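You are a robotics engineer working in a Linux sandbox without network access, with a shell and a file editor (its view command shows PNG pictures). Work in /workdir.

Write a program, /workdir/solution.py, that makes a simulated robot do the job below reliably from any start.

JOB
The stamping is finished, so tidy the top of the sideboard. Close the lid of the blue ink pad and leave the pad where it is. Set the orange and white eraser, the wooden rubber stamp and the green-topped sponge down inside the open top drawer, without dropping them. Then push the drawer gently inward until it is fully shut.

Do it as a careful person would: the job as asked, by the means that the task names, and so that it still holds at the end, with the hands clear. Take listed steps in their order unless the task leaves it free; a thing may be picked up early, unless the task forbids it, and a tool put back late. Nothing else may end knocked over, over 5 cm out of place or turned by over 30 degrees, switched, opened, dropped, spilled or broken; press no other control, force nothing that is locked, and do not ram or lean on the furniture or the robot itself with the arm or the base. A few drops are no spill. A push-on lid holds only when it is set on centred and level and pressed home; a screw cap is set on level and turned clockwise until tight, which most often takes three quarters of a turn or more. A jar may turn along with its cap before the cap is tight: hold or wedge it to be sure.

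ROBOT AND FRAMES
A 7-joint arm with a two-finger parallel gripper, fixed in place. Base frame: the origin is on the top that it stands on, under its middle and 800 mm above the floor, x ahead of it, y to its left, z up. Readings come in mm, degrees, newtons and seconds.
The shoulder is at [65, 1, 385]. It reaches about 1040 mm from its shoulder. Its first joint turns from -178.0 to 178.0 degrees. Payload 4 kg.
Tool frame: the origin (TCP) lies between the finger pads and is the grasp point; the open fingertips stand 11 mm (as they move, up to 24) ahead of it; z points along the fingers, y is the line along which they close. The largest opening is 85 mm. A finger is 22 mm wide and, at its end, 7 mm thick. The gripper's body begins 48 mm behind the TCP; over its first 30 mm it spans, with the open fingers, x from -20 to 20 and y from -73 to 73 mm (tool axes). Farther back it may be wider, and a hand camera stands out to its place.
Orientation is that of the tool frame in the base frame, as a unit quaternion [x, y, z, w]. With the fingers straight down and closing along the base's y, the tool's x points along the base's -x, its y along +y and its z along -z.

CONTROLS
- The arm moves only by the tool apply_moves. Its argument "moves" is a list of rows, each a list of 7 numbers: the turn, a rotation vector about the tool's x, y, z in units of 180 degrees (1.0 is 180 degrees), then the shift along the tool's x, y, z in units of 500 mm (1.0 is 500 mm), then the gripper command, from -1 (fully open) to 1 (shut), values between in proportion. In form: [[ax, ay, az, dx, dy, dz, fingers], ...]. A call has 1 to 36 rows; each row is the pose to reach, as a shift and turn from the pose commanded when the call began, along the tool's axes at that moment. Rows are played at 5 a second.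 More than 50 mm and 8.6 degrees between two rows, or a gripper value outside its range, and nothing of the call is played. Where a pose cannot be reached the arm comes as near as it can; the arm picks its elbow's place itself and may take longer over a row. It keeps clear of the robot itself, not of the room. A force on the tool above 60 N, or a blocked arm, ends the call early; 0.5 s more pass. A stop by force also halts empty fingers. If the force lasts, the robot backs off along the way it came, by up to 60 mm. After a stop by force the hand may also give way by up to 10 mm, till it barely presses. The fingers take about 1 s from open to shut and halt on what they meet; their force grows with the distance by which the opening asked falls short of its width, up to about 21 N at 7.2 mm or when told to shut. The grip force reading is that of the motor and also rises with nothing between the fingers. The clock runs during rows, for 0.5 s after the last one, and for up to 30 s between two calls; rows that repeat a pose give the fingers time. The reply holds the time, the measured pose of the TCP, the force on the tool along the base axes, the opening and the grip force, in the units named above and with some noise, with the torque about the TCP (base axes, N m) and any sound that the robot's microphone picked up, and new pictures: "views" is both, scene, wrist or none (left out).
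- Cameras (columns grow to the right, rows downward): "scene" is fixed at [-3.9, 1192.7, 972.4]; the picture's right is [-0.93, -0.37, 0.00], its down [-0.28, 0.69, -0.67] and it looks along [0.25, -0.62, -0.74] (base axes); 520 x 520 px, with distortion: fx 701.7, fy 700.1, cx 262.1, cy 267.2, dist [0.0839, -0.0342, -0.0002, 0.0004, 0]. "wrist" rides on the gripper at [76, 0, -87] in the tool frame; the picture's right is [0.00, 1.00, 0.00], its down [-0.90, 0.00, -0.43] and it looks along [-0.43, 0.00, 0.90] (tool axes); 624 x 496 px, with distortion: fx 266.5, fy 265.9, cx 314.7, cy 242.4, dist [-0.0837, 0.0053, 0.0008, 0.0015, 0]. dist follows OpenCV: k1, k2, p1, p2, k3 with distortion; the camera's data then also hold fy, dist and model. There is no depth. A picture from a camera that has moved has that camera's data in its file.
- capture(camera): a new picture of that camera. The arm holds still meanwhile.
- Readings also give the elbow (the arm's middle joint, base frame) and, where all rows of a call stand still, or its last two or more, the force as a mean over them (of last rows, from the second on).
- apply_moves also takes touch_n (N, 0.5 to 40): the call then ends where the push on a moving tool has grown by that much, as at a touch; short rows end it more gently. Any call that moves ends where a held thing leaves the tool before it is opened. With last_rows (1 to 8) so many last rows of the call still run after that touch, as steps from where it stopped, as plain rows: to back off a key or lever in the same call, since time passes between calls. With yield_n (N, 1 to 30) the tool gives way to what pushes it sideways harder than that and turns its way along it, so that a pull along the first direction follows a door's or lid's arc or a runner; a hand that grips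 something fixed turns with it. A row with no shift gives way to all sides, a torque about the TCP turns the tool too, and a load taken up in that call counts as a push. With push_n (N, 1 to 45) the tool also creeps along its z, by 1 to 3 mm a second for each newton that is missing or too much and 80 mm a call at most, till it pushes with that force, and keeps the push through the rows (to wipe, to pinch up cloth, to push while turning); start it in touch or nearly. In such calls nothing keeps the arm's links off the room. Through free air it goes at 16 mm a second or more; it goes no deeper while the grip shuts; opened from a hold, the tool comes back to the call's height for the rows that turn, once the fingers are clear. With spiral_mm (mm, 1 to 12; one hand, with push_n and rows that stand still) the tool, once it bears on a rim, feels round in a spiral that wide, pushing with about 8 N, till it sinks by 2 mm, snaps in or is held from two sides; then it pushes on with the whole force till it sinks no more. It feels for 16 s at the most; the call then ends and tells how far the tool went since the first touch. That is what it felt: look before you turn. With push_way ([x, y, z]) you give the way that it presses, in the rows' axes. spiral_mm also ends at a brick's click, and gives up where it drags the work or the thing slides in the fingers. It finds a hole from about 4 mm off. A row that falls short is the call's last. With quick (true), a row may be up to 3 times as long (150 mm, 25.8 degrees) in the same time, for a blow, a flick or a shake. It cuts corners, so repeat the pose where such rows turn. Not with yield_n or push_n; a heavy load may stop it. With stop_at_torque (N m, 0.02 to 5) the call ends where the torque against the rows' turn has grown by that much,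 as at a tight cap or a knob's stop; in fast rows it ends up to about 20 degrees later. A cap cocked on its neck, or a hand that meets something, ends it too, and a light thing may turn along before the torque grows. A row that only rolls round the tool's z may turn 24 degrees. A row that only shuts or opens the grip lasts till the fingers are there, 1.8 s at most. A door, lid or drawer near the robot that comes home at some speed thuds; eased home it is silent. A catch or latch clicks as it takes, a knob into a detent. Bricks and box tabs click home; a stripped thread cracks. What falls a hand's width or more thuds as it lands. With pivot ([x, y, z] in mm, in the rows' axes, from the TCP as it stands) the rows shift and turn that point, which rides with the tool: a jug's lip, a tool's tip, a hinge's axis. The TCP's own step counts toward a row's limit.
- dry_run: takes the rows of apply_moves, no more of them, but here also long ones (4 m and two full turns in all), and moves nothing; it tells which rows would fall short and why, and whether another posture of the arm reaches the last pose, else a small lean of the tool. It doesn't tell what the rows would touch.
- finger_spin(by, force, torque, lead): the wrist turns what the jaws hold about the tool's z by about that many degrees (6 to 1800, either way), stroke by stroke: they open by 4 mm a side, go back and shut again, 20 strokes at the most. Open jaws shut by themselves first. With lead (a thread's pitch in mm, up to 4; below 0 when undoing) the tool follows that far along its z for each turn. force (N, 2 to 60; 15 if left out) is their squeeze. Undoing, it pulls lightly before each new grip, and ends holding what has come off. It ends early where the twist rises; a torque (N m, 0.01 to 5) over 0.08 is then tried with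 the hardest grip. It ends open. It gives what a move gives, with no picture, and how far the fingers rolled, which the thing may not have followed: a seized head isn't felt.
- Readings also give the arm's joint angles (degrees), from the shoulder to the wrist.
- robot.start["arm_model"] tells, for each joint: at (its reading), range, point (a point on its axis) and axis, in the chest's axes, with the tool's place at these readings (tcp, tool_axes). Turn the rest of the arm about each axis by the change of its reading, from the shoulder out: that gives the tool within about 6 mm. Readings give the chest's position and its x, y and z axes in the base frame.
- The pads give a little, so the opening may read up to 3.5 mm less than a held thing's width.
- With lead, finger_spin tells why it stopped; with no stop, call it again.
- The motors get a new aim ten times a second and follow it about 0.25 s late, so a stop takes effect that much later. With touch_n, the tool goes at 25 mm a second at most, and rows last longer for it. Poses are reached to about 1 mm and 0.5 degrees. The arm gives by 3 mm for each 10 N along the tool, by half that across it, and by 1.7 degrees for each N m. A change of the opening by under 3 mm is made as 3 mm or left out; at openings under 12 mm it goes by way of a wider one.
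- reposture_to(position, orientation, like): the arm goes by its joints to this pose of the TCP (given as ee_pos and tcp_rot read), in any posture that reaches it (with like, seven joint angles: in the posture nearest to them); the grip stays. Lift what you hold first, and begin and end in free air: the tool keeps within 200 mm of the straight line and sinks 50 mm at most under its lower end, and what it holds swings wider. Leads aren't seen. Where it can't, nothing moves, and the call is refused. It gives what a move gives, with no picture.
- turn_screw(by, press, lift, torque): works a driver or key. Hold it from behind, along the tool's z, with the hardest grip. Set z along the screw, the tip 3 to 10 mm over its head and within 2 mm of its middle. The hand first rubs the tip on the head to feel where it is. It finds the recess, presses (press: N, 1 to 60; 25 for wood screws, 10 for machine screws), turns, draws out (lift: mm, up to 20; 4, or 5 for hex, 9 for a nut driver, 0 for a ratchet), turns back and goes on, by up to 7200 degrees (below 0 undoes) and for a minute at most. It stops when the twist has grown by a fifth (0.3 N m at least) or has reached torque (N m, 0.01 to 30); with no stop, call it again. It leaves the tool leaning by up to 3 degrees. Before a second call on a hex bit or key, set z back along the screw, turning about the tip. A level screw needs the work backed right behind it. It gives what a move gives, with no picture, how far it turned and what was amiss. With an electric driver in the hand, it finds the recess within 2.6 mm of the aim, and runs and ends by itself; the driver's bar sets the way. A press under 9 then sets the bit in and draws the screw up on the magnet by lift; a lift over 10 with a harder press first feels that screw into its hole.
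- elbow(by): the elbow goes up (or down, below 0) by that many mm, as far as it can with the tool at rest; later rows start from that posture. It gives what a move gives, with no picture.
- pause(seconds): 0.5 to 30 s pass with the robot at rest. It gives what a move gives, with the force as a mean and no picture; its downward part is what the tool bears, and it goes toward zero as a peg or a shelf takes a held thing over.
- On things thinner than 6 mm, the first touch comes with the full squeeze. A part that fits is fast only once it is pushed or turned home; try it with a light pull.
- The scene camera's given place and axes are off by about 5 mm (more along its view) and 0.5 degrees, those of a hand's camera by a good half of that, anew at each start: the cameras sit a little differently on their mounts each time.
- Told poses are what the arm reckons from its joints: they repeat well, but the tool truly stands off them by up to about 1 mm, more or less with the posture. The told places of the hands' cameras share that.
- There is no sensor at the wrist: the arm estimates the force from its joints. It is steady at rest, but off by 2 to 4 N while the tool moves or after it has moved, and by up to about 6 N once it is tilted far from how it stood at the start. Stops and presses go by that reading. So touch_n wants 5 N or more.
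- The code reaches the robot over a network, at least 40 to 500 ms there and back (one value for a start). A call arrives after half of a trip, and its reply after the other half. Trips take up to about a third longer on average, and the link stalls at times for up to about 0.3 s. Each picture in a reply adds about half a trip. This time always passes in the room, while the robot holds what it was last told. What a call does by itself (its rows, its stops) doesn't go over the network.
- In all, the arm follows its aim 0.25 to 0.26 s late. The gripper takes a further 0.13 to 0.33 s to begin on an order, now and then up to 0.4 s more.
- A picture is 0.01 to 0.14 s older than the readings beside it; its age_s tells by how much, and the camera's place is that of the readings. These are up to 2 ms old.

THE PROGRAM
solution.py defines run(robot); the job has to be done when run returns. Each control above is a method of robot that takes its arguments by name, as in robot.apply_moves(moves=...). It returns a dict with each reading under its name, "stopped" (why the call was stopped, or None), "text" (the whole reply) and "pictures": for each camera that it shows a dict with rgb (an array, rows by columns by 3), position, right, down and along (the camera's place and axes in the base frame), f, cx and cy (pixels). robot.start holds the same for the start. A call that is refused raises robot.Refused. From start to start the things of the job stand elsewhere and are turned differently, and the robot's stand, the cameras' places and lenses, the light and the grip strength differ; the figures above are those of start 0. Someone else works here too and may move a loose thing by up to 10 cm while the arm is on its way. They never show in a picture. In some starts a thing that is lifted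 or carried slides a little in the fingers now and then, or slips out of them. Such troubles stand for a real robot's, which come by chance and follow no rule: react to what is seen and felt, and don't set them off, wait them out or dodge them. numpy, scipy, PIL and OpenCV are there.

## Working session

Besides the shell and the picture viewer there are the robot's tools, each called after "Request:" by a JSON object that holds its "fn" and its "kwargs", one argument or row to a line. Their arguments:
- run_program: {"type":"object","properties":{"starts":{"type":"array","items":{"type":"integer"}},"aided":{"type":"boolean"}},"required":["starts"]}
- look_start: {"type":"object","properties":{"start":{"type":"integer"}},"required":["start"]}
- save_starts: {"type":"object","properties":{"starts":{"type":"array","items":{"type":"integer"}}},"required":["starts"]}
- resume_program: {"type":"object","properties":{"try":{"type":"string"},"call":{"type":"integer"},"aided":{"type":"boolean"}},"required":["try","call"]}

Start 0 reads:
time: 0.0
ee_pos: [-58.6, 456.1, 311.4]
tcp_rot: [0.0, 1.0, 0.0, 0.0]
ft_force: [0.0, 0.0, 0.0]
torque: [0.0, 0.0, 0.0]
opening: 85.3
gripper_force: 0.0
joint angles: [95.4, 27.7, -13.8, 89.2, 7.1, 63.9, 69.3]
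elbow: [47.0, 193.9, 758.0]
chest position: [0.0, -0.0, 384.9]
chest axes: [[1.0, 0.0, 0.0], [0.0, 1.0, 0.0], [0.0, 0.0, 1.0]]
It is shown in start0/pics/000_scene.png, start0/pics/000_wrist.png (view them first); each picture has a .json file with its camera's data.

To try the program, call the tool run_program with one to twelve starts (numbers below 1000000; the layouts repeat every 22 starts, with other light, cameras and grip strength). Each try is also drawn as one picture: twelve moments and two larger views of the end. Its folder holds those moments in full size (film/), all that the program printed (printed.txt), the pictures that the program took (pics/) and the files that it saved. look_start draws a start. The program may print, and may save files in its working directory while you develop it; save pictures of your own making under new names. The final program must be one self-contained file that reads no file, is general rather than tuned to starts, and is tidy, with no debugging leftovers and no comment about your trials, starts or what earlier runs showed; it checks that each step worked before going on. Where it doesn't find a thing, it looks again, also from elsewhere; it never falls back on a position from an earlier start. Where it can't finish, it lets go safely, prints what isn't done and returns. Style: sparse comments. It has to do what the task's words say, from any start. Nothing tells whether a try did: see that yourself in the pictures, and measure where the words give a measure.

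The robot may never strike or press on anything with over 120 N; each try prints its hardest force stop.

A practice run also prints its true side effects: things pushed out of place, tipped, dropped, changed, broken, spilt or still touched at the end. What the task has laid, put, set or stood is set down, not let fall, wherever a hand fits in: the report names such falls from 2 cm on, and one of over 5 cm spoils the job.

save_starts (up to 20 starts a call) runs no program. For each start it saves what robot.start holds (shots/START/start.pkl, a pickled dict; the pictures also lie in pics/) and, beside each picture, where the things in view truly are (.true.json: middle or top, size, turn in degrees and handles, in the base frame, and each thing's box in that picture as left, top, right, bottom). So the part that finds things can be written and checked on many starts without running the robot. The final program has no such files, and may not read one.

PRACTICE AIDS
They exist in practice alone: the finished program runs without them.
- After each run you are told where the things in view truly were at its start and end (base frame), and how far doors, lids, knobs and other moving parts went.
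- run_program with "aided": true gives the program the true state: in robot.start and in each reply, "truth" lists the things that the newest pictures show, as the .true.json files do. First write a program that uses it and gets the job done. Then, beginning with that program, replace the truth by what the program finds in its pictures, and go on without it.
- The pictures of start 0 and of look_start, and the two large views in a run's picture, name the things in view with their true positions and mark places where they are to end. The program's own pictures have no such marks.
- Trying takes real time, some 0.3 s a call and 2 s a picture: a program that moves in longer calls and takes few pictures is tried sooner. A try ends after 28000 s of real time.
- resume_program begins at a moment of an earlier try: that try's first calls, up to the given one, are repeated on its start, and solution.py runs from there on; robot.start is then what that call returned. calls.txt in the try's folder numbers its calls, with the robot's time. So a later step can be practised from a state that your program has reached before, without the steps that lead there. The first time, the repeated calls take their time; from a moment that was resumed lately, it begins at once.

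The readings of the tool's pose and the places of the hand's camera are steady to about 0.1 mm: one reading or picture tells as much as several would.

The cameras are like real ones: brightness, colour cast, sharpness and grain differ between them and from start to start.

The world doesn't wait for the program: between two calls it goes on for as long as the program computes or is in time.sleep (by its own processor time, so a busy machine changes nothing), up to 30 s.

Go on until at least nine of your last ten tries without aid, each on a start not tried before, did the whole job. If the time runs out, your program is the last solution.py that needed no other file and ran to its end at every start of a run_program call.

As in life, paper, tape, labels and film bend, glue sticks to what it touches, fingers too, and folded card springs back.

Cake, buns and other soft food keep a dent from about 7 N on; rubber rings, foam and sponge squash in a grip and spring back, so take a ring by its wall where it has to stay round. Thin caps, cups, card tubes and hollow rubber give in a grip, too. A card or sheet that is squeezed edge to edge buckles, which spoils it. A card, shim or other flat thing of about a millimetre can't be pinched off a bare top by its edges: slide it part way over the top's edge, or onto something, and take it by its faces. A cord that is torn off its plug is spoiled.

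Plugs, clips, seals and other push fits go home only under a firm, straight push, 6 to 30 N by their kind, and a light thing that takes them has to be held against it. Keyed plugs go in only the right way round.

```bash
cd /workdir; ls -laR . | head -50; cat start0/pics/*.json; nproc; free -g; python3 -V; pip list 2>/dev/null | head -80
```

```text
.:
total 16
drwxr-xr-x  4 agent agent 4096 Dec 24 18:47 .
drwxr-xr-x 22 root  root  4096 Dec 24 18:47 ..
drwxr-xr-x  2 agent agent 4096 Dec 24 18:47 pics
drwxr-xr-x  3 agent agent 4096 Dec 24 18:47 start0

./pics:
total 8
drwxr-xr-x 2 agent agent 4096 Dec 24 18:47 .
drwxr-xr-x 4 agent agent 4096 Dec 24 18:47 ..

./start0:
total 12
drwxr-xr-x 3 agent agent 4096 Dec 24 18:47 .
drwxr-xr-x 4 agent agent 4096 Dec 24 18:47 ..
drwxr-xr-x 2 agent agent 4096 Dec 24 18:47 pics

./start0/pics:
total 736
drwxr-xr-x 2 agent agent   4096 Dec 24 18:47 .
drwxr-xr-x 3 agent agent   4096 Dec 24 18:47 ..
-rw-r--r-- 1 agent agent    275 Jan  1  1970 000_scene.json
-rw-r--r-- 1 agent agent 333347 Jan  1  1970 000_scene.png
-rw-r--r-- 1 agent agent    273 Jan  1  1970 000_wrist.json
-rw-r--r-- 1 agent agent 399825 Jan  1  1970 000_wrist.png
{"position": [-3.9, 1192.7, 972.4], "right": [-0.9278, -0.3731, 0.0], "down": [-0.2763, 0.6871, -0.6719], "along": [0.2507, -0.6234, -0.7406], "f": 701.7, "cx": 262.1, "cy": 267.2, "fy": 700.1, "dist": [0.0839, -0.0342, -0.0002, 0.0004, 0], "model": "radial", "age_s": 0.023}{"position": [-135.7, 457.0, 398.0], "right": [-0.0001, 1.0, -0.0001], "down": [0.9027, 0.0001, 0.4302], "along": [0.4302, -0.0001, -0.9027], "f": 266.5, "cx": 314.7, "cy": 242.4, "fy": 265.9, "dist": [-0.0837, 0.0053, 0.0008, 0.0015, 0], "model": "radial", "age_s": 0.021}2
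               total        used        free      shared  buff/cache   available
Mem:               3           0           3           0           0           3
Swap:              0           0           0
Python 3.13.15
```

View /workdir/start0/pics/000_scene.png

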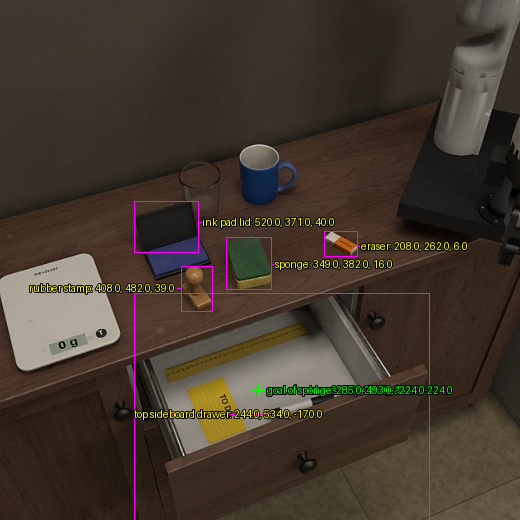

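View /workdir/start0/pics/000_wrist.png

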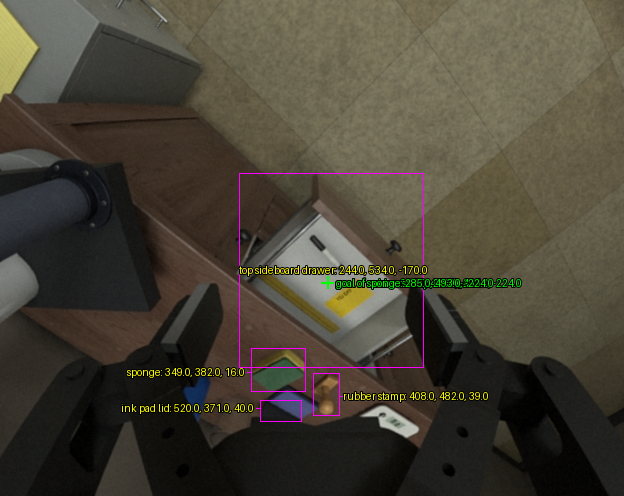

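Request:
{"fn": "save_starts", "kwargs": {
  "starts": [0,1,2,3,4,5,6,7,8,9,10,11,12,13,14,15,16,17,18,19]
}}

```text
shots/0: start.pkl, pics/000_scene.true.json, pics/000_wrist.true.json
shots/1: start.pkl, pics/000_scene.true.json, pics/000_wrist.true.json
shots/2: start.pkl, pics/000_scene.true.json, pics/000_wrist.true.json
shots/3: start.pkl, pics/000_scene.true.json, pics/000_wrist.true.json
shots/4: start.pkl, pics/000_scene.true.json, pics/000_wrist.true.json
shots/5: start.pkl, pics/000_scene.true.json, pics/000_wrist.true.json
shots/6: start.pkl, pics/000_scene.true.json, pics/000_wrist.true.json
shots/7: start.pkl, pics/000_scene.true.json, pics/000_wrist.true.json
shots/8: start.pkl, pics/000_scene.true.json, pics/000_wrist.true.json
shots/9: start.pkl, pics/000_scene.true.json, pics/000_wrist.true.json
shots/10: start.pkl, pics/000_scene.true.json, pics/000_wrist.true.json
shots/11: start.pkl, pics/000_scene.true.json, pics/000_wrist.true.json
shots/12: start.pkl, pics/000_scene.true.json, pics/000_wrist.true.json
shots/13: start.pkl, pics/000_scene.true.json, pics/000_wrist.true.json
shots/14: start.pkl, pics/000_scene.true.json, pics/000_wrist.true.json
shots/15: start.pkl, pics/000_scene.true.json, pics/000_wrist.true.json
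shots/16: start.pkl, pics/000_scene.true.json, pics/000_wrist.true.json
shots/17: start.pkl, pics/000_scene.true.json, pics/000_wrist.true.json
shots/18: start.pkl, pics/000_scene.true.json, pics/000_wrist.true.json
shots/19: start.pkl, pics/000_scene.true.json, pics/000_wrist.true.json
```

```bash
cd /workdir; ls -R shots/0; cat shots/0/pics/000_scene.true.json; echo; cat shots/0/pics/000_wrist.true.json; python3 -c "
import pickle
s=pickle.load(open('shots/0/start.pkl','rb'))
for k,v in s.items():
    if k=='pictures':
        for c,p in v.items():
            print(c,{a:(b if a!='rgb' else b.shape) for a,b in p.items()})
    else: print(k,':',v)
"; python3 -c "
import numpy, scipy, cv2, PIL
print(numpy.__version__, scipy.__version__, cv2.__version__, PIL.__version__)
import pkgutil
print([m.name for m in pkgutil.iter_modules() if 'site-packages' in str(m.module_finder)])"; which gcc g++ cc
```

```text
shots/0:
pics
start.pkl

shots/0/pics:
000_scene.json
000_scene.png
000_scene.true.json
000_wrist.json
000_wrist.png
000_wrist.true.json
{"time_s": 0.0, "things": [{"name": "ink pad lid", "centre": [520.0, 371.0, 40.0], "handles": [[527.0, 363.0, 74.0]], "moves": "turns", "axis": [0.71, 0.71, 0.0], "pivot": [507.0, 384.0, 8.0], "now": 110.2, "shut_open": [0.0, 180.0], "box": [134, 201, 198, 252]}, {"name": "eraser", "centre": [208.0, 262.0, 6.0], "size": [62.0, 22.0, 12.0], "yaw": -19.0, "tilt": 0, "foot_top_z": [0.0, 12.0], "box": [324, 231, 357, 256]}, {"name": "top sideboard drawer inside", "top": [285.0, 493.0, -224.0], "size": [371.0, 319.0], "yaw": -135.0}, {"name": "rubber stamp", "centre": [408.0, 482.0, 39.0], "size": [62.0, 32.0, 78.0], "yaw": 145.0, "tilt": 0, "foot_top_z": [0.0, 78.0], "handles": [[408.0, 482.0, 61.0]], "box": [181, 266, 212, 311]}, {"name":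 "sponge", "centre": [349.0, 382.0, 16.0], "corners": [[299.0, 400.0, 3.0], [352.0, 328.0, 3.0], [400.0, 364.0, 3.0], [347.0, 436.0, 17.0]], "top_z": 32.0, "box": [226, 237, 271, 289]}, {"name": "top sideboard drawer", "centre": [244.0, 534.0, -170.0], "handles": [[134.0, 644.0, -140.0]], "moves": "slides", "axis": [-0.71, 0.71, 0.0], "now": 220.0, "shut_open": [0.0, 308.0], "box": [134, 293, 429, 535]}]}
{"time_s": 0.0, "things": [{"name": "ink pad lid", "centre": [520.0, 371.0, 40.0], "handles": [[527.0, 363.0, 74.0]], "moves": "turns", "axis": [0.71, 0.71, 0.0], "pivot": [507.0, 384.0, 8.0], "now": 110.2, "shut_open": [0.0, 180.0], "box": [260, 400, 301, 421]}, {"name": "eraser", "centre": [208.0, 262.0, 6.0], "size": [62.0, 22.0, 12.0], "yaw": -19.0, "tilt": 0, "foot_top_z": [0.0, 12.0]}, {"name": "top sideboard drawer inside", "top": [285.0, 493.0, -224.0], "size": [371.0, 319.0], "yaw": -135.0}, {"name": "rubber stamp", "centre": [408.0, 482.0, 39.0], "size": [62.0, 32.0, 78.0], "yaw": 145.0, "tilt": 0, "foot_top_z": [0.0, 78.0], "handles": [[408.0, 482.0, 61.0]], "box": [313, 373, 339, 415]}, {"name": "sponge", "centre": [349.0, 382.0, 16.0], "corners": [[299.0, 400.0, 3.0], [352.0, 328.0, 3.0], [400.0, 364.0, 3.0], [347.0, 436.0, 17.0]], "top_z": 32.0, "box": [251, 348, 305, 391]}, {"name": "top sideboard drawer", "centre": [244.0, 534.0, -170.0], "handles": [[134.0, 644.0, -140.0]], "moves": "slides", "axis": [-0.71, 0.71, 0.0], "now": 220.0, "shut_open": [0.0, 308.0], "box": [239, 173, 423, 367]}]}stopped : None
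text : time: 0.0
ee_pos: [-58.6, 456.1, 311.4]
tcp_rot: [0.0, 1.0, 0.0, 0.0]
ft_force: [0.0, 0.0, 0.0]
torque: [0.0, 0.0, 0.0]
opening: 85.3
gripper_force: 0.0
joint angles: [95.4, 27.7, -13.8, 89.2, 7.1, 63.9, 69.3]
elbow: [47.0, 193.9, 758.0]
chest position: [0.0, -0.0, 384.9]
chest axes: [[1.0, 0.0, 0.0], [0.0, 1.0, 0.0], [0.0, 0.0, 1.0]]
time : 0.0
ee_pos : [-58.6, 456.1, 311.4]
tcp_rot : [0.0, 1.0, 0.0, 0.0]
ft_force : [0.0, 0.0, 0.0]
torque : [0.0, 0.0, 0.0]
opening : 85.3
gripper_force : 0.0
joint angles : [95.4, 27.7, -13.8, 89.2, 7.1, 63.9, 69.3]
elbow : [47.0, 193.9, 758.0]
chest position : [0.0, -0.0, 384.9]
chest axes : [[1.0, 0.0, 0.0], [0.0, 1.0, 0.0], [0.0, 0.0, 1.0]]
scene {'position': array([  -3.9, 1192.7,  972.4]), 'right': array([-0.9278, -0.3731,  0.    ]), 'down': array([-0.2763,  0.6871, -0.6719]), 'along': array([ 0.2507, -0.6234, -0.7406]), 'f': 701.7, 'cx': 262.1, 'cy': 267.2, 'fy': 700.1, 'dist': array([ 0.0839, -0.0342, -0.0002,  0.0004,  0.    ]), 'model': 'radial', 'age_s': 0.023, 'rgb': (520, 520, 3)}
wrist {'position': array([-135.7,  457. ,  398. ]), 'right': array([-1.e-04,  1.e+00, -1.e-04]), 'down': array([9.027e-01, 1.000e-04, 4.302e-01]), 'along': array([ 4.302e-01, -1.000e-04, -9.027e-01]), 'f': 266.5, 'cx': 314.7, 'cy': 242.4, 'fy': 265.9, 'dist': array([-0.0837,  0.0053,  0.0008,  0.0015,  0.    ]), 'model': 'radial', 'age_s': 0.021, 'rgb': (496, 624, 3)}
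arm_model : {'at': [95.36, 27.68, -13.75, 89.2, 7.06, 63.95, 69.32], 'range': [[-175.0, 175.0], [-126.0, 126.0], [-175.0, 175.0], [2.0, 145.0], [-175.0, 175.0], [-117.0, 117.0], [-175.0, 175.0]], 'point': [[60.0, 0.0, -128.3], [65.4, 0.5, 0.0], [62.6, 98.4, 186.3], [47.4, 193.8, 373.4], [-24.8, 367.1, 282.6], [-58.7, 456.0, 236.1], [-58.8, 456.0, 68.7]], 'axis': [[0.0, 0.0, 1.0], [-0.9956, -0.0934, 0.0], [0.0434, -0.4625, -0.8856], [-0.9474, -0.3004, 0.1104], [0.3176, -0.8406, 0.4388], [-0.9354, -0.3535, -0.0001], [0.0001, -0.0004, 1.0]], 'slides': [False, False, False, False, False, False, False], 'tcp': [-58.8, 456.1, -73.4], 'tool_axes': [[-1.0, -0.0004, 0.0001], [-0.0004, 1.0, 0.0004], [-0.0001, 0.0004, -1.0]]}
2.3.5 1.16.1 4.12.0 12.3.0
['OpenGL', 'PIL', 'absl', 'etils', 'fsspec', 'glfw', 'importlib_resources', 'mujoco', 'numpy', 'scipy', 'typing_extensions', 'zipp']which: no gcc in (/usr/local/sbin:/usr/local/bin:/usr/sbin:/usr/bin:/sbin:/bin)
which: no g++ in (/usr/local/sbin:/usr/local/bin:/usr/sbin:/usr/bin:/sbin:/bin)
which: no cc in (/usr/local/sbin:/usr/local/bin:/usr/sbin:/usr/bin:/sbin:/bin)
```

Request:
{"fn": "save_starts", "kwargs": {
  "starts": [20,21,22,23,24,25,26,27,28,29,30,31,32,33,34,35,36,37,38,39]
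}}

```text
shots/20: start.pkl, pics/000_scene.true.json, pics/000_wrist.true.json
shots/21: start.pkl, pics/000_scene.true.json, pics/000_wrist.true.json
shots/22: start.pkl, pics/000_scene.true.json, pics/000_wrist.true.json
shots/23: start.pkl, pics/000_scene.true.json, pics/000_wrist.true.json
shots/24: start.pkl, pics/000_scene.true.json, pics/000_wrist.true.json
shots/25: start.pkl, pics/000_scene.true.json, pics/000_wrist.true.json
shots/26: start.pkl, pics/000_scene.true.json, pics/000_wrist.true.json
shots/27: start.pkl, pics/000_scene.true.json, pics/000_wrist.true.json
shots/28: start.pkl, pics/000_scene.true.json, pics/000_wrist.true.json
shots/29: start.pkl, pics/000_scene.true.json, pics/000_wrist.true.json
shots/30: start.pkl, pics/000_scene.true.json, pics/000_wrist.true.json
shots/31: start.pkl, pics/000_scene.true.json, pics/000_wrist.true.json
shots/32: start.pkl, pics/000_scene.true.json, pics/000_wrist.true.json
shots/33: start.pkl, pics/000_scene.true.json, pics/000_wrist.true.json
shots/34: start.pkl, pics/000_scene.true.json, pics/000_wrist.true.json
shots/35: start.pkl, pics/000_scene.true.json, pics/000_wrist.true.json
shots/36: start.pkl, pics/000_scene.true.json, pics/000_wrist.true.json
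shots/37: start.pkl, pics/000_scene.true.json, pics/000_wrist.true.json
shots/38: start.pkl, pics/000_scene.true.json, pics/000_wrist.true.json
shots/39: start.pkl, pics/000_scene.true.json, pics/000_wrist.true.json
```

```bash
cd /workdir; mkdir -p dev view; cat > dev/mont.py <<'E'
import pickle, numpy as np, cv2, sys
def load(i): return pickle.load(open(f'/workdir/shots/{i}/start.pkl','rb'))
def mont(ims, cols, name):
    h=max(i.shape[0] for i in ims); w=max(i.shape[1] for i in ims)
    rows=(len(ims)+cols-1)//cols
    M=np.zeros((rows*h,cols*w,3),np.uint8)
    for k,i in enumerate(ims):
        M[k//cols*h:k//cols*h+i.shape[0],k%cols*w:k%cols*w+i.shape[1]]=i
    cv2.imwrite(name,M[...,::-1])
if __name__=='__main__':
    for g in range(4):
        ims=[]
        for i in range(g*6,g*6+6):
            im=load(i)['pictures']['scene']['rgb'].copy()
            cv2.putText(im,str(i),(5,20),0,0.7,(255,255,0),2)
            ims.append(im)
        mont(ims,3,f'/workdir/view/sc{g}.png')
E
python3 dev/mont.py; python3 -c "
import json,pickle,numpy as np
for i in range(24):
    s=pickle.load(open(f'shots/{i}/start.pkl','rb'))
    print('==',i,s['ee_pos'],s['tcp_rot'],s['chest position'],s['pictures']['scene']['position'], s['joint angles'])
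    t=json.load(open(f'shots/{i}/pics/000_scene.true.json'))
    for x in t['things']:
        x.pop('box',None);x.pop('moves',None);x.pop('foot_top_z',None);x.pop('tilt',None)
        print('  ',*[str(v).replace('.0','').replace(' ','') for v in x.values()])
"
```

```text
== 0 [-58.6, 456.1, 311.4] [0.0, 1.0, 0.0, 0.0] [0.0, -0.0, 384.9] [  -3.9 1192.7  972.4] [95.4, 27.7, -13.8, 89.2, 7.1, 63.9, 69.3]
   inkpadlid [520,371,40] [[527,363,74]] [0.71,0.71,0] [507,384,8] 110.2 [0,180]
   eraser [208,262,6] [62,22,12] -19
   topsideboarddrawerinside [285,493,-224] [371,319] -135
   rubberstamp [408,482,39] [62,32,78] 145 [[408,482,61]]
   sponge [349,382,16] [[299,400,3],[352,328,3],[400,364,3],[347,436,17]] 32
   topsideboarddrawer [244,534,-170] [[134,644,-140]] [-0.71,0.71,0] 220 [0,308]
== 1 [136.4, 409.9, 242.1] [0.0, 1.0, 0.0, 0.0] [-0.0, 0.1, 384.8] [ -92.3 1254.1  828.5] [72.8, 26.5, -8.9, 106.1, 5.4, 47.8, 95.6]
   inkpadlid [586,305,40] [[594,297,74]] [0.71,0.71,0] [574,317,8] 110.2 [0,180]
   eraser [403,246,6] [62,22,12] -12
   topsideboarddrawerinside [285,493,-224] [371,319] -135
   rubberstamp [682,424,39] [62,32,78] 64 [[682,424,61]]
   sponge [260,376,16] [[250,429,3],[215,346,3],[271,323,3],[305,406,17]] 32
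   topsideboarddrawer [244,534,-170] [[134,644,-140]] [-0.71,0.71,0] 220 [0,308]
== 2 [399.6, 192.1, 228.9] [0.001, 1.0, -0.001, 0.0] [0.1, -0.1, 384.6] [1301.5  370.9  892.7] [10.5, 27.3, -25.9, 111.5, 16.6, 44.8, 134.2]
   inkpadlid [518,-94,40] [[518,-105,74]] [1,0,0] [518,-76,8] 110.2 [0,180]
   eraser [196,22,6] [62,22,12] 122
   topsideboarddrawerinside [500,197,-224] [371,319] 180
   rubberstamp [604,148,39] [62,32,78] 35 [[604,148,61]]
   sponge [386,30,16] [[425,67,3],[337,52,17],[347,-7,3],[435,8,3]] 32
   topsideboarddrawer [500,255,-170] [[500,411,-140]] [0,1,0] 220 [0,308]
   inkpad [518,-40,6] [72,110,12] 90
   tumbler [428,-150,46] [80,78,92] 180
   mug [287,-140,48] [116,78,95] 150 [[241,-113,56]]
   letterscaletarebutton [755,126,19] [[755,126,21]] [0,0,-1] -0 [0,2]
== 3 [481.0, 253.8, 315.1] [0.0, 1.0, 0.0, 0.0] [-0.1, -0.0, 384.6] [ 29.7 555.1 645.7] [14.8, 31.8, -26.2, 84.2, 14.6, 67.5, 136.8]
   inkpadlid [504,-144,40] [[504,-155,74]] [1,0,0] [504,-126,8] 110.2 [0,180]
   eraser [252,-29,6] [62,22,12] -106
   topsideboarddrawerinside [550,147,-224] [371,319] 180
   rubberstamp [648,-150,39] [62,32,78] 65 [[648,-150,61]]
   sponge [660,-2,16] [[621,36,29],[610,-23,17],[699,-40,3],[709,19,17]] 32
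   topsideboarddrawer [550,205,-170] [[550,361,-140]] [0,1,0] 220 [0,308]
== 4 [521.7, 145.2, 290.0] [-0.002, 1.0, 0.0, 0.001] [-0.1, -0.1, 384.8] [ 67.  767.6 967.5] [-7.7, 36.1, -41.3, 88.0, 25.4, 65.5, 141.4]
   inkpadlid [533,-144,40] [[533,-155,74]] [1,0,0] [533,-126,8] 110.2 [0,180]
   eraser [334,19,6] [62,22,12] -122
   topsideboarddrawerinside [500,147,-224] [371,319] 180
   rubberstamp [649,-55,39] [62,32,78] -138 [[649,-55,61]]
   sponge [425,48,16] [[385,84,3],[376,25,3],[465,11,17],[474,71,3]] 32
   topsideboarddrawer [500,205,-170] [[500,361,-140]] [0,1,0] 220 [0,308]
   letterscaletarebutton [755,76,19] [[755,76,21]] [0,0,-1] -0 [0,2]
   inkpad [533,-90,6] [72,110,12] 90
   letterscale [810,-10,9] [170,220,18] 180
   tumbler [443,-200,46] [80,78,92] 180
== 5 [387.1, 381.5, 300.8] [0.0, 1.0, 0.0, 0.0] [-0.2, -0.1, 384.9] [  36.5 1337.2  855.1] [44.2, 31.7, -8.1, 83.8, 4.7, 64.8, 126.8]
   inkpadlid [489,402,40] [[497,394,74]] [0.71,0.71,0] [477,414,8] 110.2 [0,180]
   eraser [190,353,6] [62,22,12] 34
   topsideboarddrawerinside [249,529,-224] [371,319] -135
   rubberstamp [320,374,39] [62,32,78] 16 [[320,374,61]]
   sponge [313,513,16] [[261,525,29],[322,459,17],[366,500,3],[305,566,3]] 32
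   topsideboarddrawer [209,569,-170] [[98,680,-140]] [-0.71,0.71,0] 220 [0,308]
   tumbler [465,298,46] [80,78,92] -135
   inkpad [451,440,6] [72,110,12] 135
   mug [360,207,48] [116,78,95] -165 [[308,193,56]]
   letterscaletarebutton [480,658,19] [[480,658,21]] [0,0,-1] -0 [0,2]
   letterscale [580,636,9] [170,220,18] -135
== 6 [-39.8, 492.2, 244.6] [0.0, 1.0, 0.0, 0.0] [-0.1, -0.1, 384.9] [ 167.  1182.5  504.2] [96.0, 35.5, -8.6, 88.7, 6.0, 56.2, 73.7]
   inkpadlid [552,339,40] [[560,331,74]] [0.71,0.71,0] [540,351,8] 110.2 [0,180]
   eraser [273,465,6] [62,22,12] 134
   topsideboarddrawerinside [249,529,-224] [371,319] -135
   rubberstamp [591,429,39] [62,32,78] -42 [[591,429,61]]
   sponge [382,498,16] [[387,551,3],[330,482,3],[377,444,17],[434,513,29]] 32
   topsideboarddrawer [209,569,-170] [[98,680,-140]] [-0.71,0.71,0] 220 [0,308]
== 7 [465.0, 160.5, 280.4] [-0.001, 1.0, 0.0, 0.0] [-0.1, 0.1, 385.0] [-125.8  666.1  755.8] [-8.6, 32.3, -45.6, 98.4, 26.1, 60.4, 134.3]
   inkpadlid [578,375,40] [[586,367,74]] [0.71,0.71,0] [566,387,8] 110.2 [0,180]
   eraser [247,301,6] [62,22,12] 79
   topsideboarddrawerinside [285,493,-224] [371,319] -135
   rubberstamp [397,541,39] [62,32,78] 179 [[397,541,61]]
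   sponge [420,354,16] [[368,369,3],[425,300,17],[472,338,3],[415,407,3]] 32
   topsideboarddrawer [244,534,-170] [[134,644,-140]] [-0.71,0.71,0] 220 [0,308]
   mug [448,179,48] [116,78,95] -165 [[396,165,56]]
   tumbler [554,272,46] [80,78,92] -135
   inkpad [540,413,6] [72,110,12] 135
== 8 [389.3, 184.9, 228.5] [0.0, 1.0, 0.0, 0.0] [0.1, 0.0, 385.0] [384.  970.1 717.9] [10.4, 25.8, -25.2, 113.9, 15.7, 43.5, 135.2]
   inkpadlid [573,318,40] [[581,310,74]] [0.71,0.71,0] [560,331,8] 110.2 [0,180]
   eraser [151,189,6] [62,22,12] -168
   topsideboarddrawerinside [285,493,-224] [371,319] -135
   rubberstamp [511,480,39] [62,32,78] 16 [[511,480,61]]
   sponge [338,240,16] [[286,255,3],[304,198,3],[390,225,29],[372,282,3]] 32
   topsideboarddrawer [244,534,-170] [[134,644,-140]] [-0.71,0.71,0] 220 [0,308]
   mug [443,123,48] [116,78,95] -165 [[391,109,56]]
   tumbler [549,215,46] [80,78,92] -135
   inkpad [535,356,6] [72,110,12] 135
== 9 [284.3, 389.4, 316.3] [0.0, 1.0, -0.001, 0.0] [-0.1, -0.2, 384.6] [ 217.  1168.4  480.6] [56.2, 24.1, -5.3, 93.2, 2.4, 62.9, 117.9]
   inkpadlid [454,250,40] [[462,243,74]] [0.71,0.71,0] [441,263,8] 110.2 [0,180]
   eraser [146,247,6] [62,22,12] -96
   topsideboarddrawerinside [285,493,-224] [371,319] -135
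   rubberstamp [388,436,39] [62,32,78] -114 [[388,436,61]]
   sponge [284,195,16] [[233,211,3],[289,141,3],[336,179,3],[279,249,29]] 32
   topsideboarddrawer [244,534,-170] [[134,644,-140]] [-0.71,0.71,0] 220 [0,308]
   inkpad [416,288,6] [72,110,12] 135
   tumbler [430,147,46] [80,78,92] -135
   mug [324,55,48] [116,78,95] -165 [[272,42,56]]
   letterscaletarebutton [515,623,19] [[515,623,21]] [0,0,-1] -0 [0,2]
== 10 [438.2, 115.1, 309.8] [0.0, 1.0, 0.0, 0.0] [0.1, -0.1, 384.9] [-37.1 783.9 757.8] [-21.3, 27.3, -54.2, 102.8, 24.7, 62.7, 138.4]
   inkpadlid [575,371,40] [[583,363,74]] [0.71,0.71,0] [562,384,8] 110.2 [0,180]
   eraser [299,145,6] [62,22,12] 148
   topsideboarddrawerinside [285,493,-224] [371,319] -135
   rubberstamp [446,490,39] [62,32,78] -166 [[446,490,61]]
   sponge [320,343,16] [[267,348,17],[295,295,3],[374,338,3],[346,391,3]] 32
   topsideboarddrawer [244,534,-170] [[134,644,-140]] [-0.71,0.71,0] 220 [0,308]
   mug [445,176,48] [116,78,95] -165 [[393,163,56]]
   tumbler [551,268,46] [80,78,92] -135
   inkpad [537,409,6] [72,110,12] 135
== 11 [446.8, 174.1, 233.6] [0.001, 1.0, 0.0, 0.001] [-0.0, 0.1, 384.9] [200.4 946.9 729.2] [3.4, 31.1, -29.9, 104.8, 19.9, 49.2, 137.0]
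   inkpadlid [583,308,40] [[591,300,74]] [0.71,0.71,0] [571,320,8] 110.2 [0,180]
   eraser [259,235,6] [62,22,12] 168
   topsideboarddrawerinside [285,493,-224] [371,319] -135
   rubberstamp [480,505,39] [62,32,78] -32 [[480,505,61]]
   sponge [369,436,16] [[315,439,3],[346,387,3],[423,432,17],[393,484,3]] 32
   topsideboarddrawer [244,534,-170] [[134,644,-140]] [-0.71,0.71,0] 220 [0,308]
   mug [454,113,48] [116,78,95] -165 [[402,99,56]]
   tumbler [559,204,46] [80,78,92] -135
   inkpad [545,346,6] [72,110,12] 135
== 12 [384.1, 275.6, 229.4] [0.001, 1.0, -0.001, 0.0] [-0.0, 0.0, 384.9] [774.5 553.7 739.2] [34.0, 28.6, -8.8, 105.3, 5.8, 46.5, 134.2]
   inkpadlid [477,-144,40] [[477,-155,74]] [1,0,0] [477,-126,8] 110.2 [0,180]
   eraser [273,-7,6] [62,22,12] -3
   topsideboarddrawerinside [550,147,-224] [371,319] 180
   rubberstamp [681,-121,39] [62,32,78] 97 [[681,-121,61]]
   sponge [548,25,16] [[520,71,3],[495,16,17],[576,-21,29],[601,33,3]] 32
   topsideboarddrawer [550,205,-170] [[550,361,-140]] [0,1,0] 220 [0,308]
   inkpad [477,-90,6] [72,110,12] 90
== 13 [312.8, -444.2, 238.1] [0.0, 1.0, 0.0, 0.0] [-0.1, -0.0, 384.6] [445.1 241.6 765.7] [-58.2, 36.4, 3.8, 87.5, -2.7, 56.1, -117.2]
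   inkpadlid [222,-426,40] [[214,-433,74]] [0.71,-0.71,0] [235,-413,8] 110.2 [0,180]
   eraser [313,-156,6] [62,22,12] -58
   topsideboarddrawerinside [458,-249,-224] [371,319] 135
   rubberstamp [362,-356,39] [62,32,78] 158 [[362,-356,61]]
   sponge [261,-248,16] [[314,-258,3],[250,-195,17],[208,-238,3],[272,-301,3]] 32
   topsideboarddrawer [499,-209,-170] [[609,-98,-140]] [0.71,0.71,0] 220 [0,308]
   inkpad [260,-387,6] [72,110,12] 45
   tumbler [119,-402,46] [80,78,92] 135
   letterscaletarebutton [588,-480,19] [[588,-480,21]] [0,0,-1] -0 [0,2]
   letterscale [566,-580,9] [170,220,18] 135
   mug [26,-295,48] [116,78,95] 105 [[13,-243,56]]
== 14 [359.4, 112.6, 283.0] [0.0, 1.0, 0.001, 0.001] [0.1, -0.0, 384.7] [-398.8  630.5  663.4] [-23.9, 19.4, -55.6, 118.3, 20.3, 52.1, 137.2]
   inkpadlid [407,274,40] [[414,266,74]] [0.71,0.71,0] [394,286,8] 110.2 [0,180]
   eraser [13,245,6] [62,22,12] 37
   topsideboarddrawerinside [214,493,-224] [371,319] -135
   rubberstamp [282,388,39] [62,32,78] -147 [[282,388,61]]
   sponge [233,228,16] [[179,223,3],[217,177,3],[286,233,29],[249,280,3]] 32
   topsideboarddrawer [173,534,-170] [[63,644,-140]] [-0.71,0.71,0] 220 [0,308]
   mug [277,79,48] [116,78,95] -165 [[225,65,56]]
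   tumbler [383,170,46] [80,78,92] -135
   inkpad [368,312,6] [72,110,12] 135
== 15 [148.1, -435.4, 257.3] [-0.001, 1.0, 0.0, 0.0] [-0.0, 0.1, 384.9] [ 895.6 -615.9  711.2] [-76.9, 27.5, 2.7, 99.9, -1.6, 52.6, -99.7]
   inkpadlid [304,-587,40] [[297,-595,74]] [0.71,-0.71,0] [317,-574,8] 110.2 [0,180]
   eraser [217,-184,6] [62,22,12] 54
   topsideboarddrawerinside [493,-284,-224] [371,319] 135
   rubberstamp [546,-438,39] [62,32,78] -158 [[546,-438,61]]
   sponge [417,-382,16] [[461,-351,17],[404,-330,3],[373,-414,3],[429,-435,3]] 32
   topsideboarddrawer [534,-244,-170] [[644,-133,-140]] [0.71,0.71,0] 220 [0,308]
   mug [109,-457,48] [116,78,95] 105 [[95,-405,56]]
   tumbler [201,-563,46] [80,78,92] 135
   inkpad [342,-549,6] [72,110,12] 45
== 16 [425.0, 315.5, 310.2] [-0.001, 1.0, 0.0, 0.0] [0.0, -0.0, 384.7] [ 10.2 475.3 765.1] [32.7, 29.0, -12.4, 87.0, 6.7, 64.7, 133.7]
   inkpadlid [490,-94,40] [[490,-105,74]] [1,0,0] [490,-76,8] 110.2 [0,180]
   eraser [179,30,6] [62,22,12] 90
   topsideboarddrawerinside [550,197,-224] [371,319] 180
   rubberstamp [389,40,39] [62,32,78] -116 [[389,40,61]]
   sponge [614,-6,16] [[622,47,3],[568,22,3],[606,-59,17],[660,-34,3]] 32
   topsideboarddrawer [550,255,-170] [[550,411,-140]] [0,1,0] 220 [0,308]
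== 17 [405.7, 358.7, 249.8] [0.0, 1.0, 0.0, 0.0] [0.1, 0.1, 384.9] [912.5 596.7 622.2] [42.2, 34.4, -5.8, 89.2, 3.9, 56.6, 130.8]
   inkpadlid [630,-180,40] [[630,-191,74]] [1,0,0] [630,-162,8] 110.2 [0,180]
   eraser [285,-153,6] [62,22,12] 65
   topsideboarddrawerinside [550,147,-224] [371,319] 180
   rubberstamp [653,57,39] [62,32,78] -12 [[653,57,61]]
   sponge [474,51,16] [[487,103,29],[431,83,17],[461,-1,3],[517,19,17]] 32
   topsideboarddrawer [550,205,-170] [[550,361,-140]] [0,1,0] 220 [0,308]
== 18 [541.0, 52.3, 312.7] [-0.001, 1.0, 0.0, 0.002] [0.2, 0.0, 384.6] [1083.4  244.6  668.4] [-26.5, 40.5, -58.0, 85.7, 35.2, 73.2, 144.6]
   inkpadlid [505,-144,40] [[505,-155,74]] [1,0,0] [505,-126,8] 110.2 [0,180]
   eraser [188,-26,6] [62,22,12] 56
   topsideboarddrawerinside [550,147,-224] [371,319] 180
   rubberstamp [506,-11,39] [62,32,78] -170 [[506,-11,61]]
   sponge [403,65,16] [[399,119,3],[355,41,17],[407,11,3],[451,90,3]] 32
   topsideboarddrawer [550,205,-170] [[550,361,-140]] [0,1,0] 220 [0,308]
   inkpad [505,-90,6] [72,110,12] 90
   letterscaletarebutton [805,76,19] [[805,76,21]] [0,0,-1] -0 [0,2]
   tumbler [415,-200,46] [80,78,92] 180
   letterscale [860,-10,9] [170,220,18] 180
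   mug [274,-190,48] [116,78,95] 150 [[228,-163,56]]
== 19 [533.5, -101.8, 263.5] [0.0, 1.0, 0.0, 0.0] [0.1, -0.0, 384.7] [175.  565.3 739.9] [15.2, 36.6, 44.4, 92.4, -28.0, 62.7, -143.3]
   inkpadlid [505,-144,40] [[505,-155,74]] [1,0,0] [505,-126,8] 110.2 [0,180]
   eraser [238,-74,6] [62,22,12] 168
   topsideboarddrawerinside [550,147,-224] [371,319] 180
   rubberstamp [537,-181,39] [62,32,78] 89 [[537,-181,61]]
   sponge [381,-57,16] [[401,-7,29],[343,-19,3],[361,-107,3],[419,-95,3]] 32
   topsideboarddrawer [550,205,-170] [[550,361,-140]] [0,1,0] 220 [0,308]
   inkpad [505,-90,6] [72,110,12] 90
   tumbler [415,-200,46] [80,78,92] 180
   mug [275,-190,48] [116,78,95] 150 [[229,-163,56]]
   letterscaletarebutton [805,76,19] [[805,76,21]] [0,0,-1] -0 [0,2]
   letterscale [860,-10,9] [170,220,18] 180
== 20 [361.2, 296.6, 250.5] [0.0, 1.0, 0.001, 0.0] [-0.0, 0.0, 385.0] [ 134.5 1121.2  481.3] [37.7, 26.3, -9.3, 104.4, 5.3, 49.7, 130.5]
   inkpadlid [549,271,40] [[557,263,74]] [0.71,0.71,0] [537,283,8] 110.2 [0,180]
   eraser [260,221,6] [62,22,12] -170
   topsideboarddrawerinside [249,458,-224] [371,319] -135
   rubberstamp [361,291,39] [62,32,78] 155 [[361,291,61]]
   sponge [356,469,16] [[303,480,17],[326,424,3],[409,458,3],[386,513,3]] 32
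   topsideboarddrawer [209,499,-170] [[98,609,-140]] [-0.71,0.71,0] 220 [0,308]
   inkpad [511,309,6] [72,110,12] 135
   tumbler [525,167,46] [80,78,92] -135
   mug [419,77,48] [116,78,95] -165 [[367,63,56]]
   letterscaletarebutton [480,588,19] [[480,588,21]] [0,0,-1] -0 [0,2]
   letterscale [580,566,9] [170,220,18] -135
== 21 [311.1, -209.9, 253.5] [0.0, 1.0, 0.0, -0.001] [-0.0, 0.0, 384.8] [921.9 341.2 775.4] [-29.6, 15.2, 12.7, 121.5, -4.7, 43.8, -134.7]
   inkpadlid [537,-144,40] [[537,-155,74]] [1,0,0] [537,-126,8] 110.2 [0,180]
   eraser [236,-54,6] [62,22,12] 132
   topsideboarddrawerinside [550,147,-224] [371,319] 180
   rubberstamp [670,-185,39] [62,32,78] 107 [[670,-185,61]]
   sponge [381,-45,16] [[409,1,29],[349,-2,3],[353,-91,3],[413,-88,3]] 32
   topsideboarddrawer [550,205,-170] [[550,361,-140]] [0,1,0] 220 [0,308]
   mug [306,-190,48] [116,78,95] 150 [[260,-163,56]]
   tumbler [447,-200,46] [80,78,92] 180
   inkpad [537,-90,6] [72,110,12] 90
== 22 [205.4, 428.5, 305.2] [0.0, 1.0, 0.0, 0.0] [0.1, 0.0, 384.7] [-252.1  808.2  593. ] [65.4, 25.3, -8.3, 93.7, 4.0, 61.3, 105.1]
   inkpadlid [520,371,40] [[528,363,74]] [0.71,0.71,0] [507,384,8] 110.2 [0,180]
   eraser [208,262,6] [62,22,12] -19
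   topsideboarddrawerinside [285,493,-224] [371,319] -135
   rubberstamp [408,481,39] [62,32,78] 145 [[408,481,61]]
   sponge [349,382,16] [[299,400,3],[352,328,3],[400,364,3],[347,436,17]] 32
   topsideboarddrawer [244,534,-170] [[134,644,-140]] [-0.71,0.71,0] 220 [0,308]
   inkpad [482,409,6] [72,110,12] 135
   mug [390,176,48] [116,78,95] -165 [[338,162,56]]
   tumbler [496,268,46] [80,78,92] -135
== 23 [1.6, 427.7, 247.9] [0.0, 1.0, 0.0, 0.0] [0.0, -0.1, 384.8] [339.4 989.4 707.7] [90.9, 27.5, -9.5, 102.8, 5.7, 50.1, 77.0]
   inkpadlid [586,305,40] [[594,297,74]] [0.71,0.71,0] [574,317,8] 110.2 [0,180]
   eraser [403,246,6] [62,22,12] -12
   topsideboarddrawerinside [285,493,-224] [371,319] -135
   rubberstamp [682,424,39] [62,32,78] 64 [[682,424,61]]
   sponge [260,376,16] [[250,429,3],[215,346,3],[271,323,3],[305,406,17]] 32
   topsideboarddrawer [244,534,-170] [[134,644,-140]] [-0.71,0.71,0] 220 [0,308]
```

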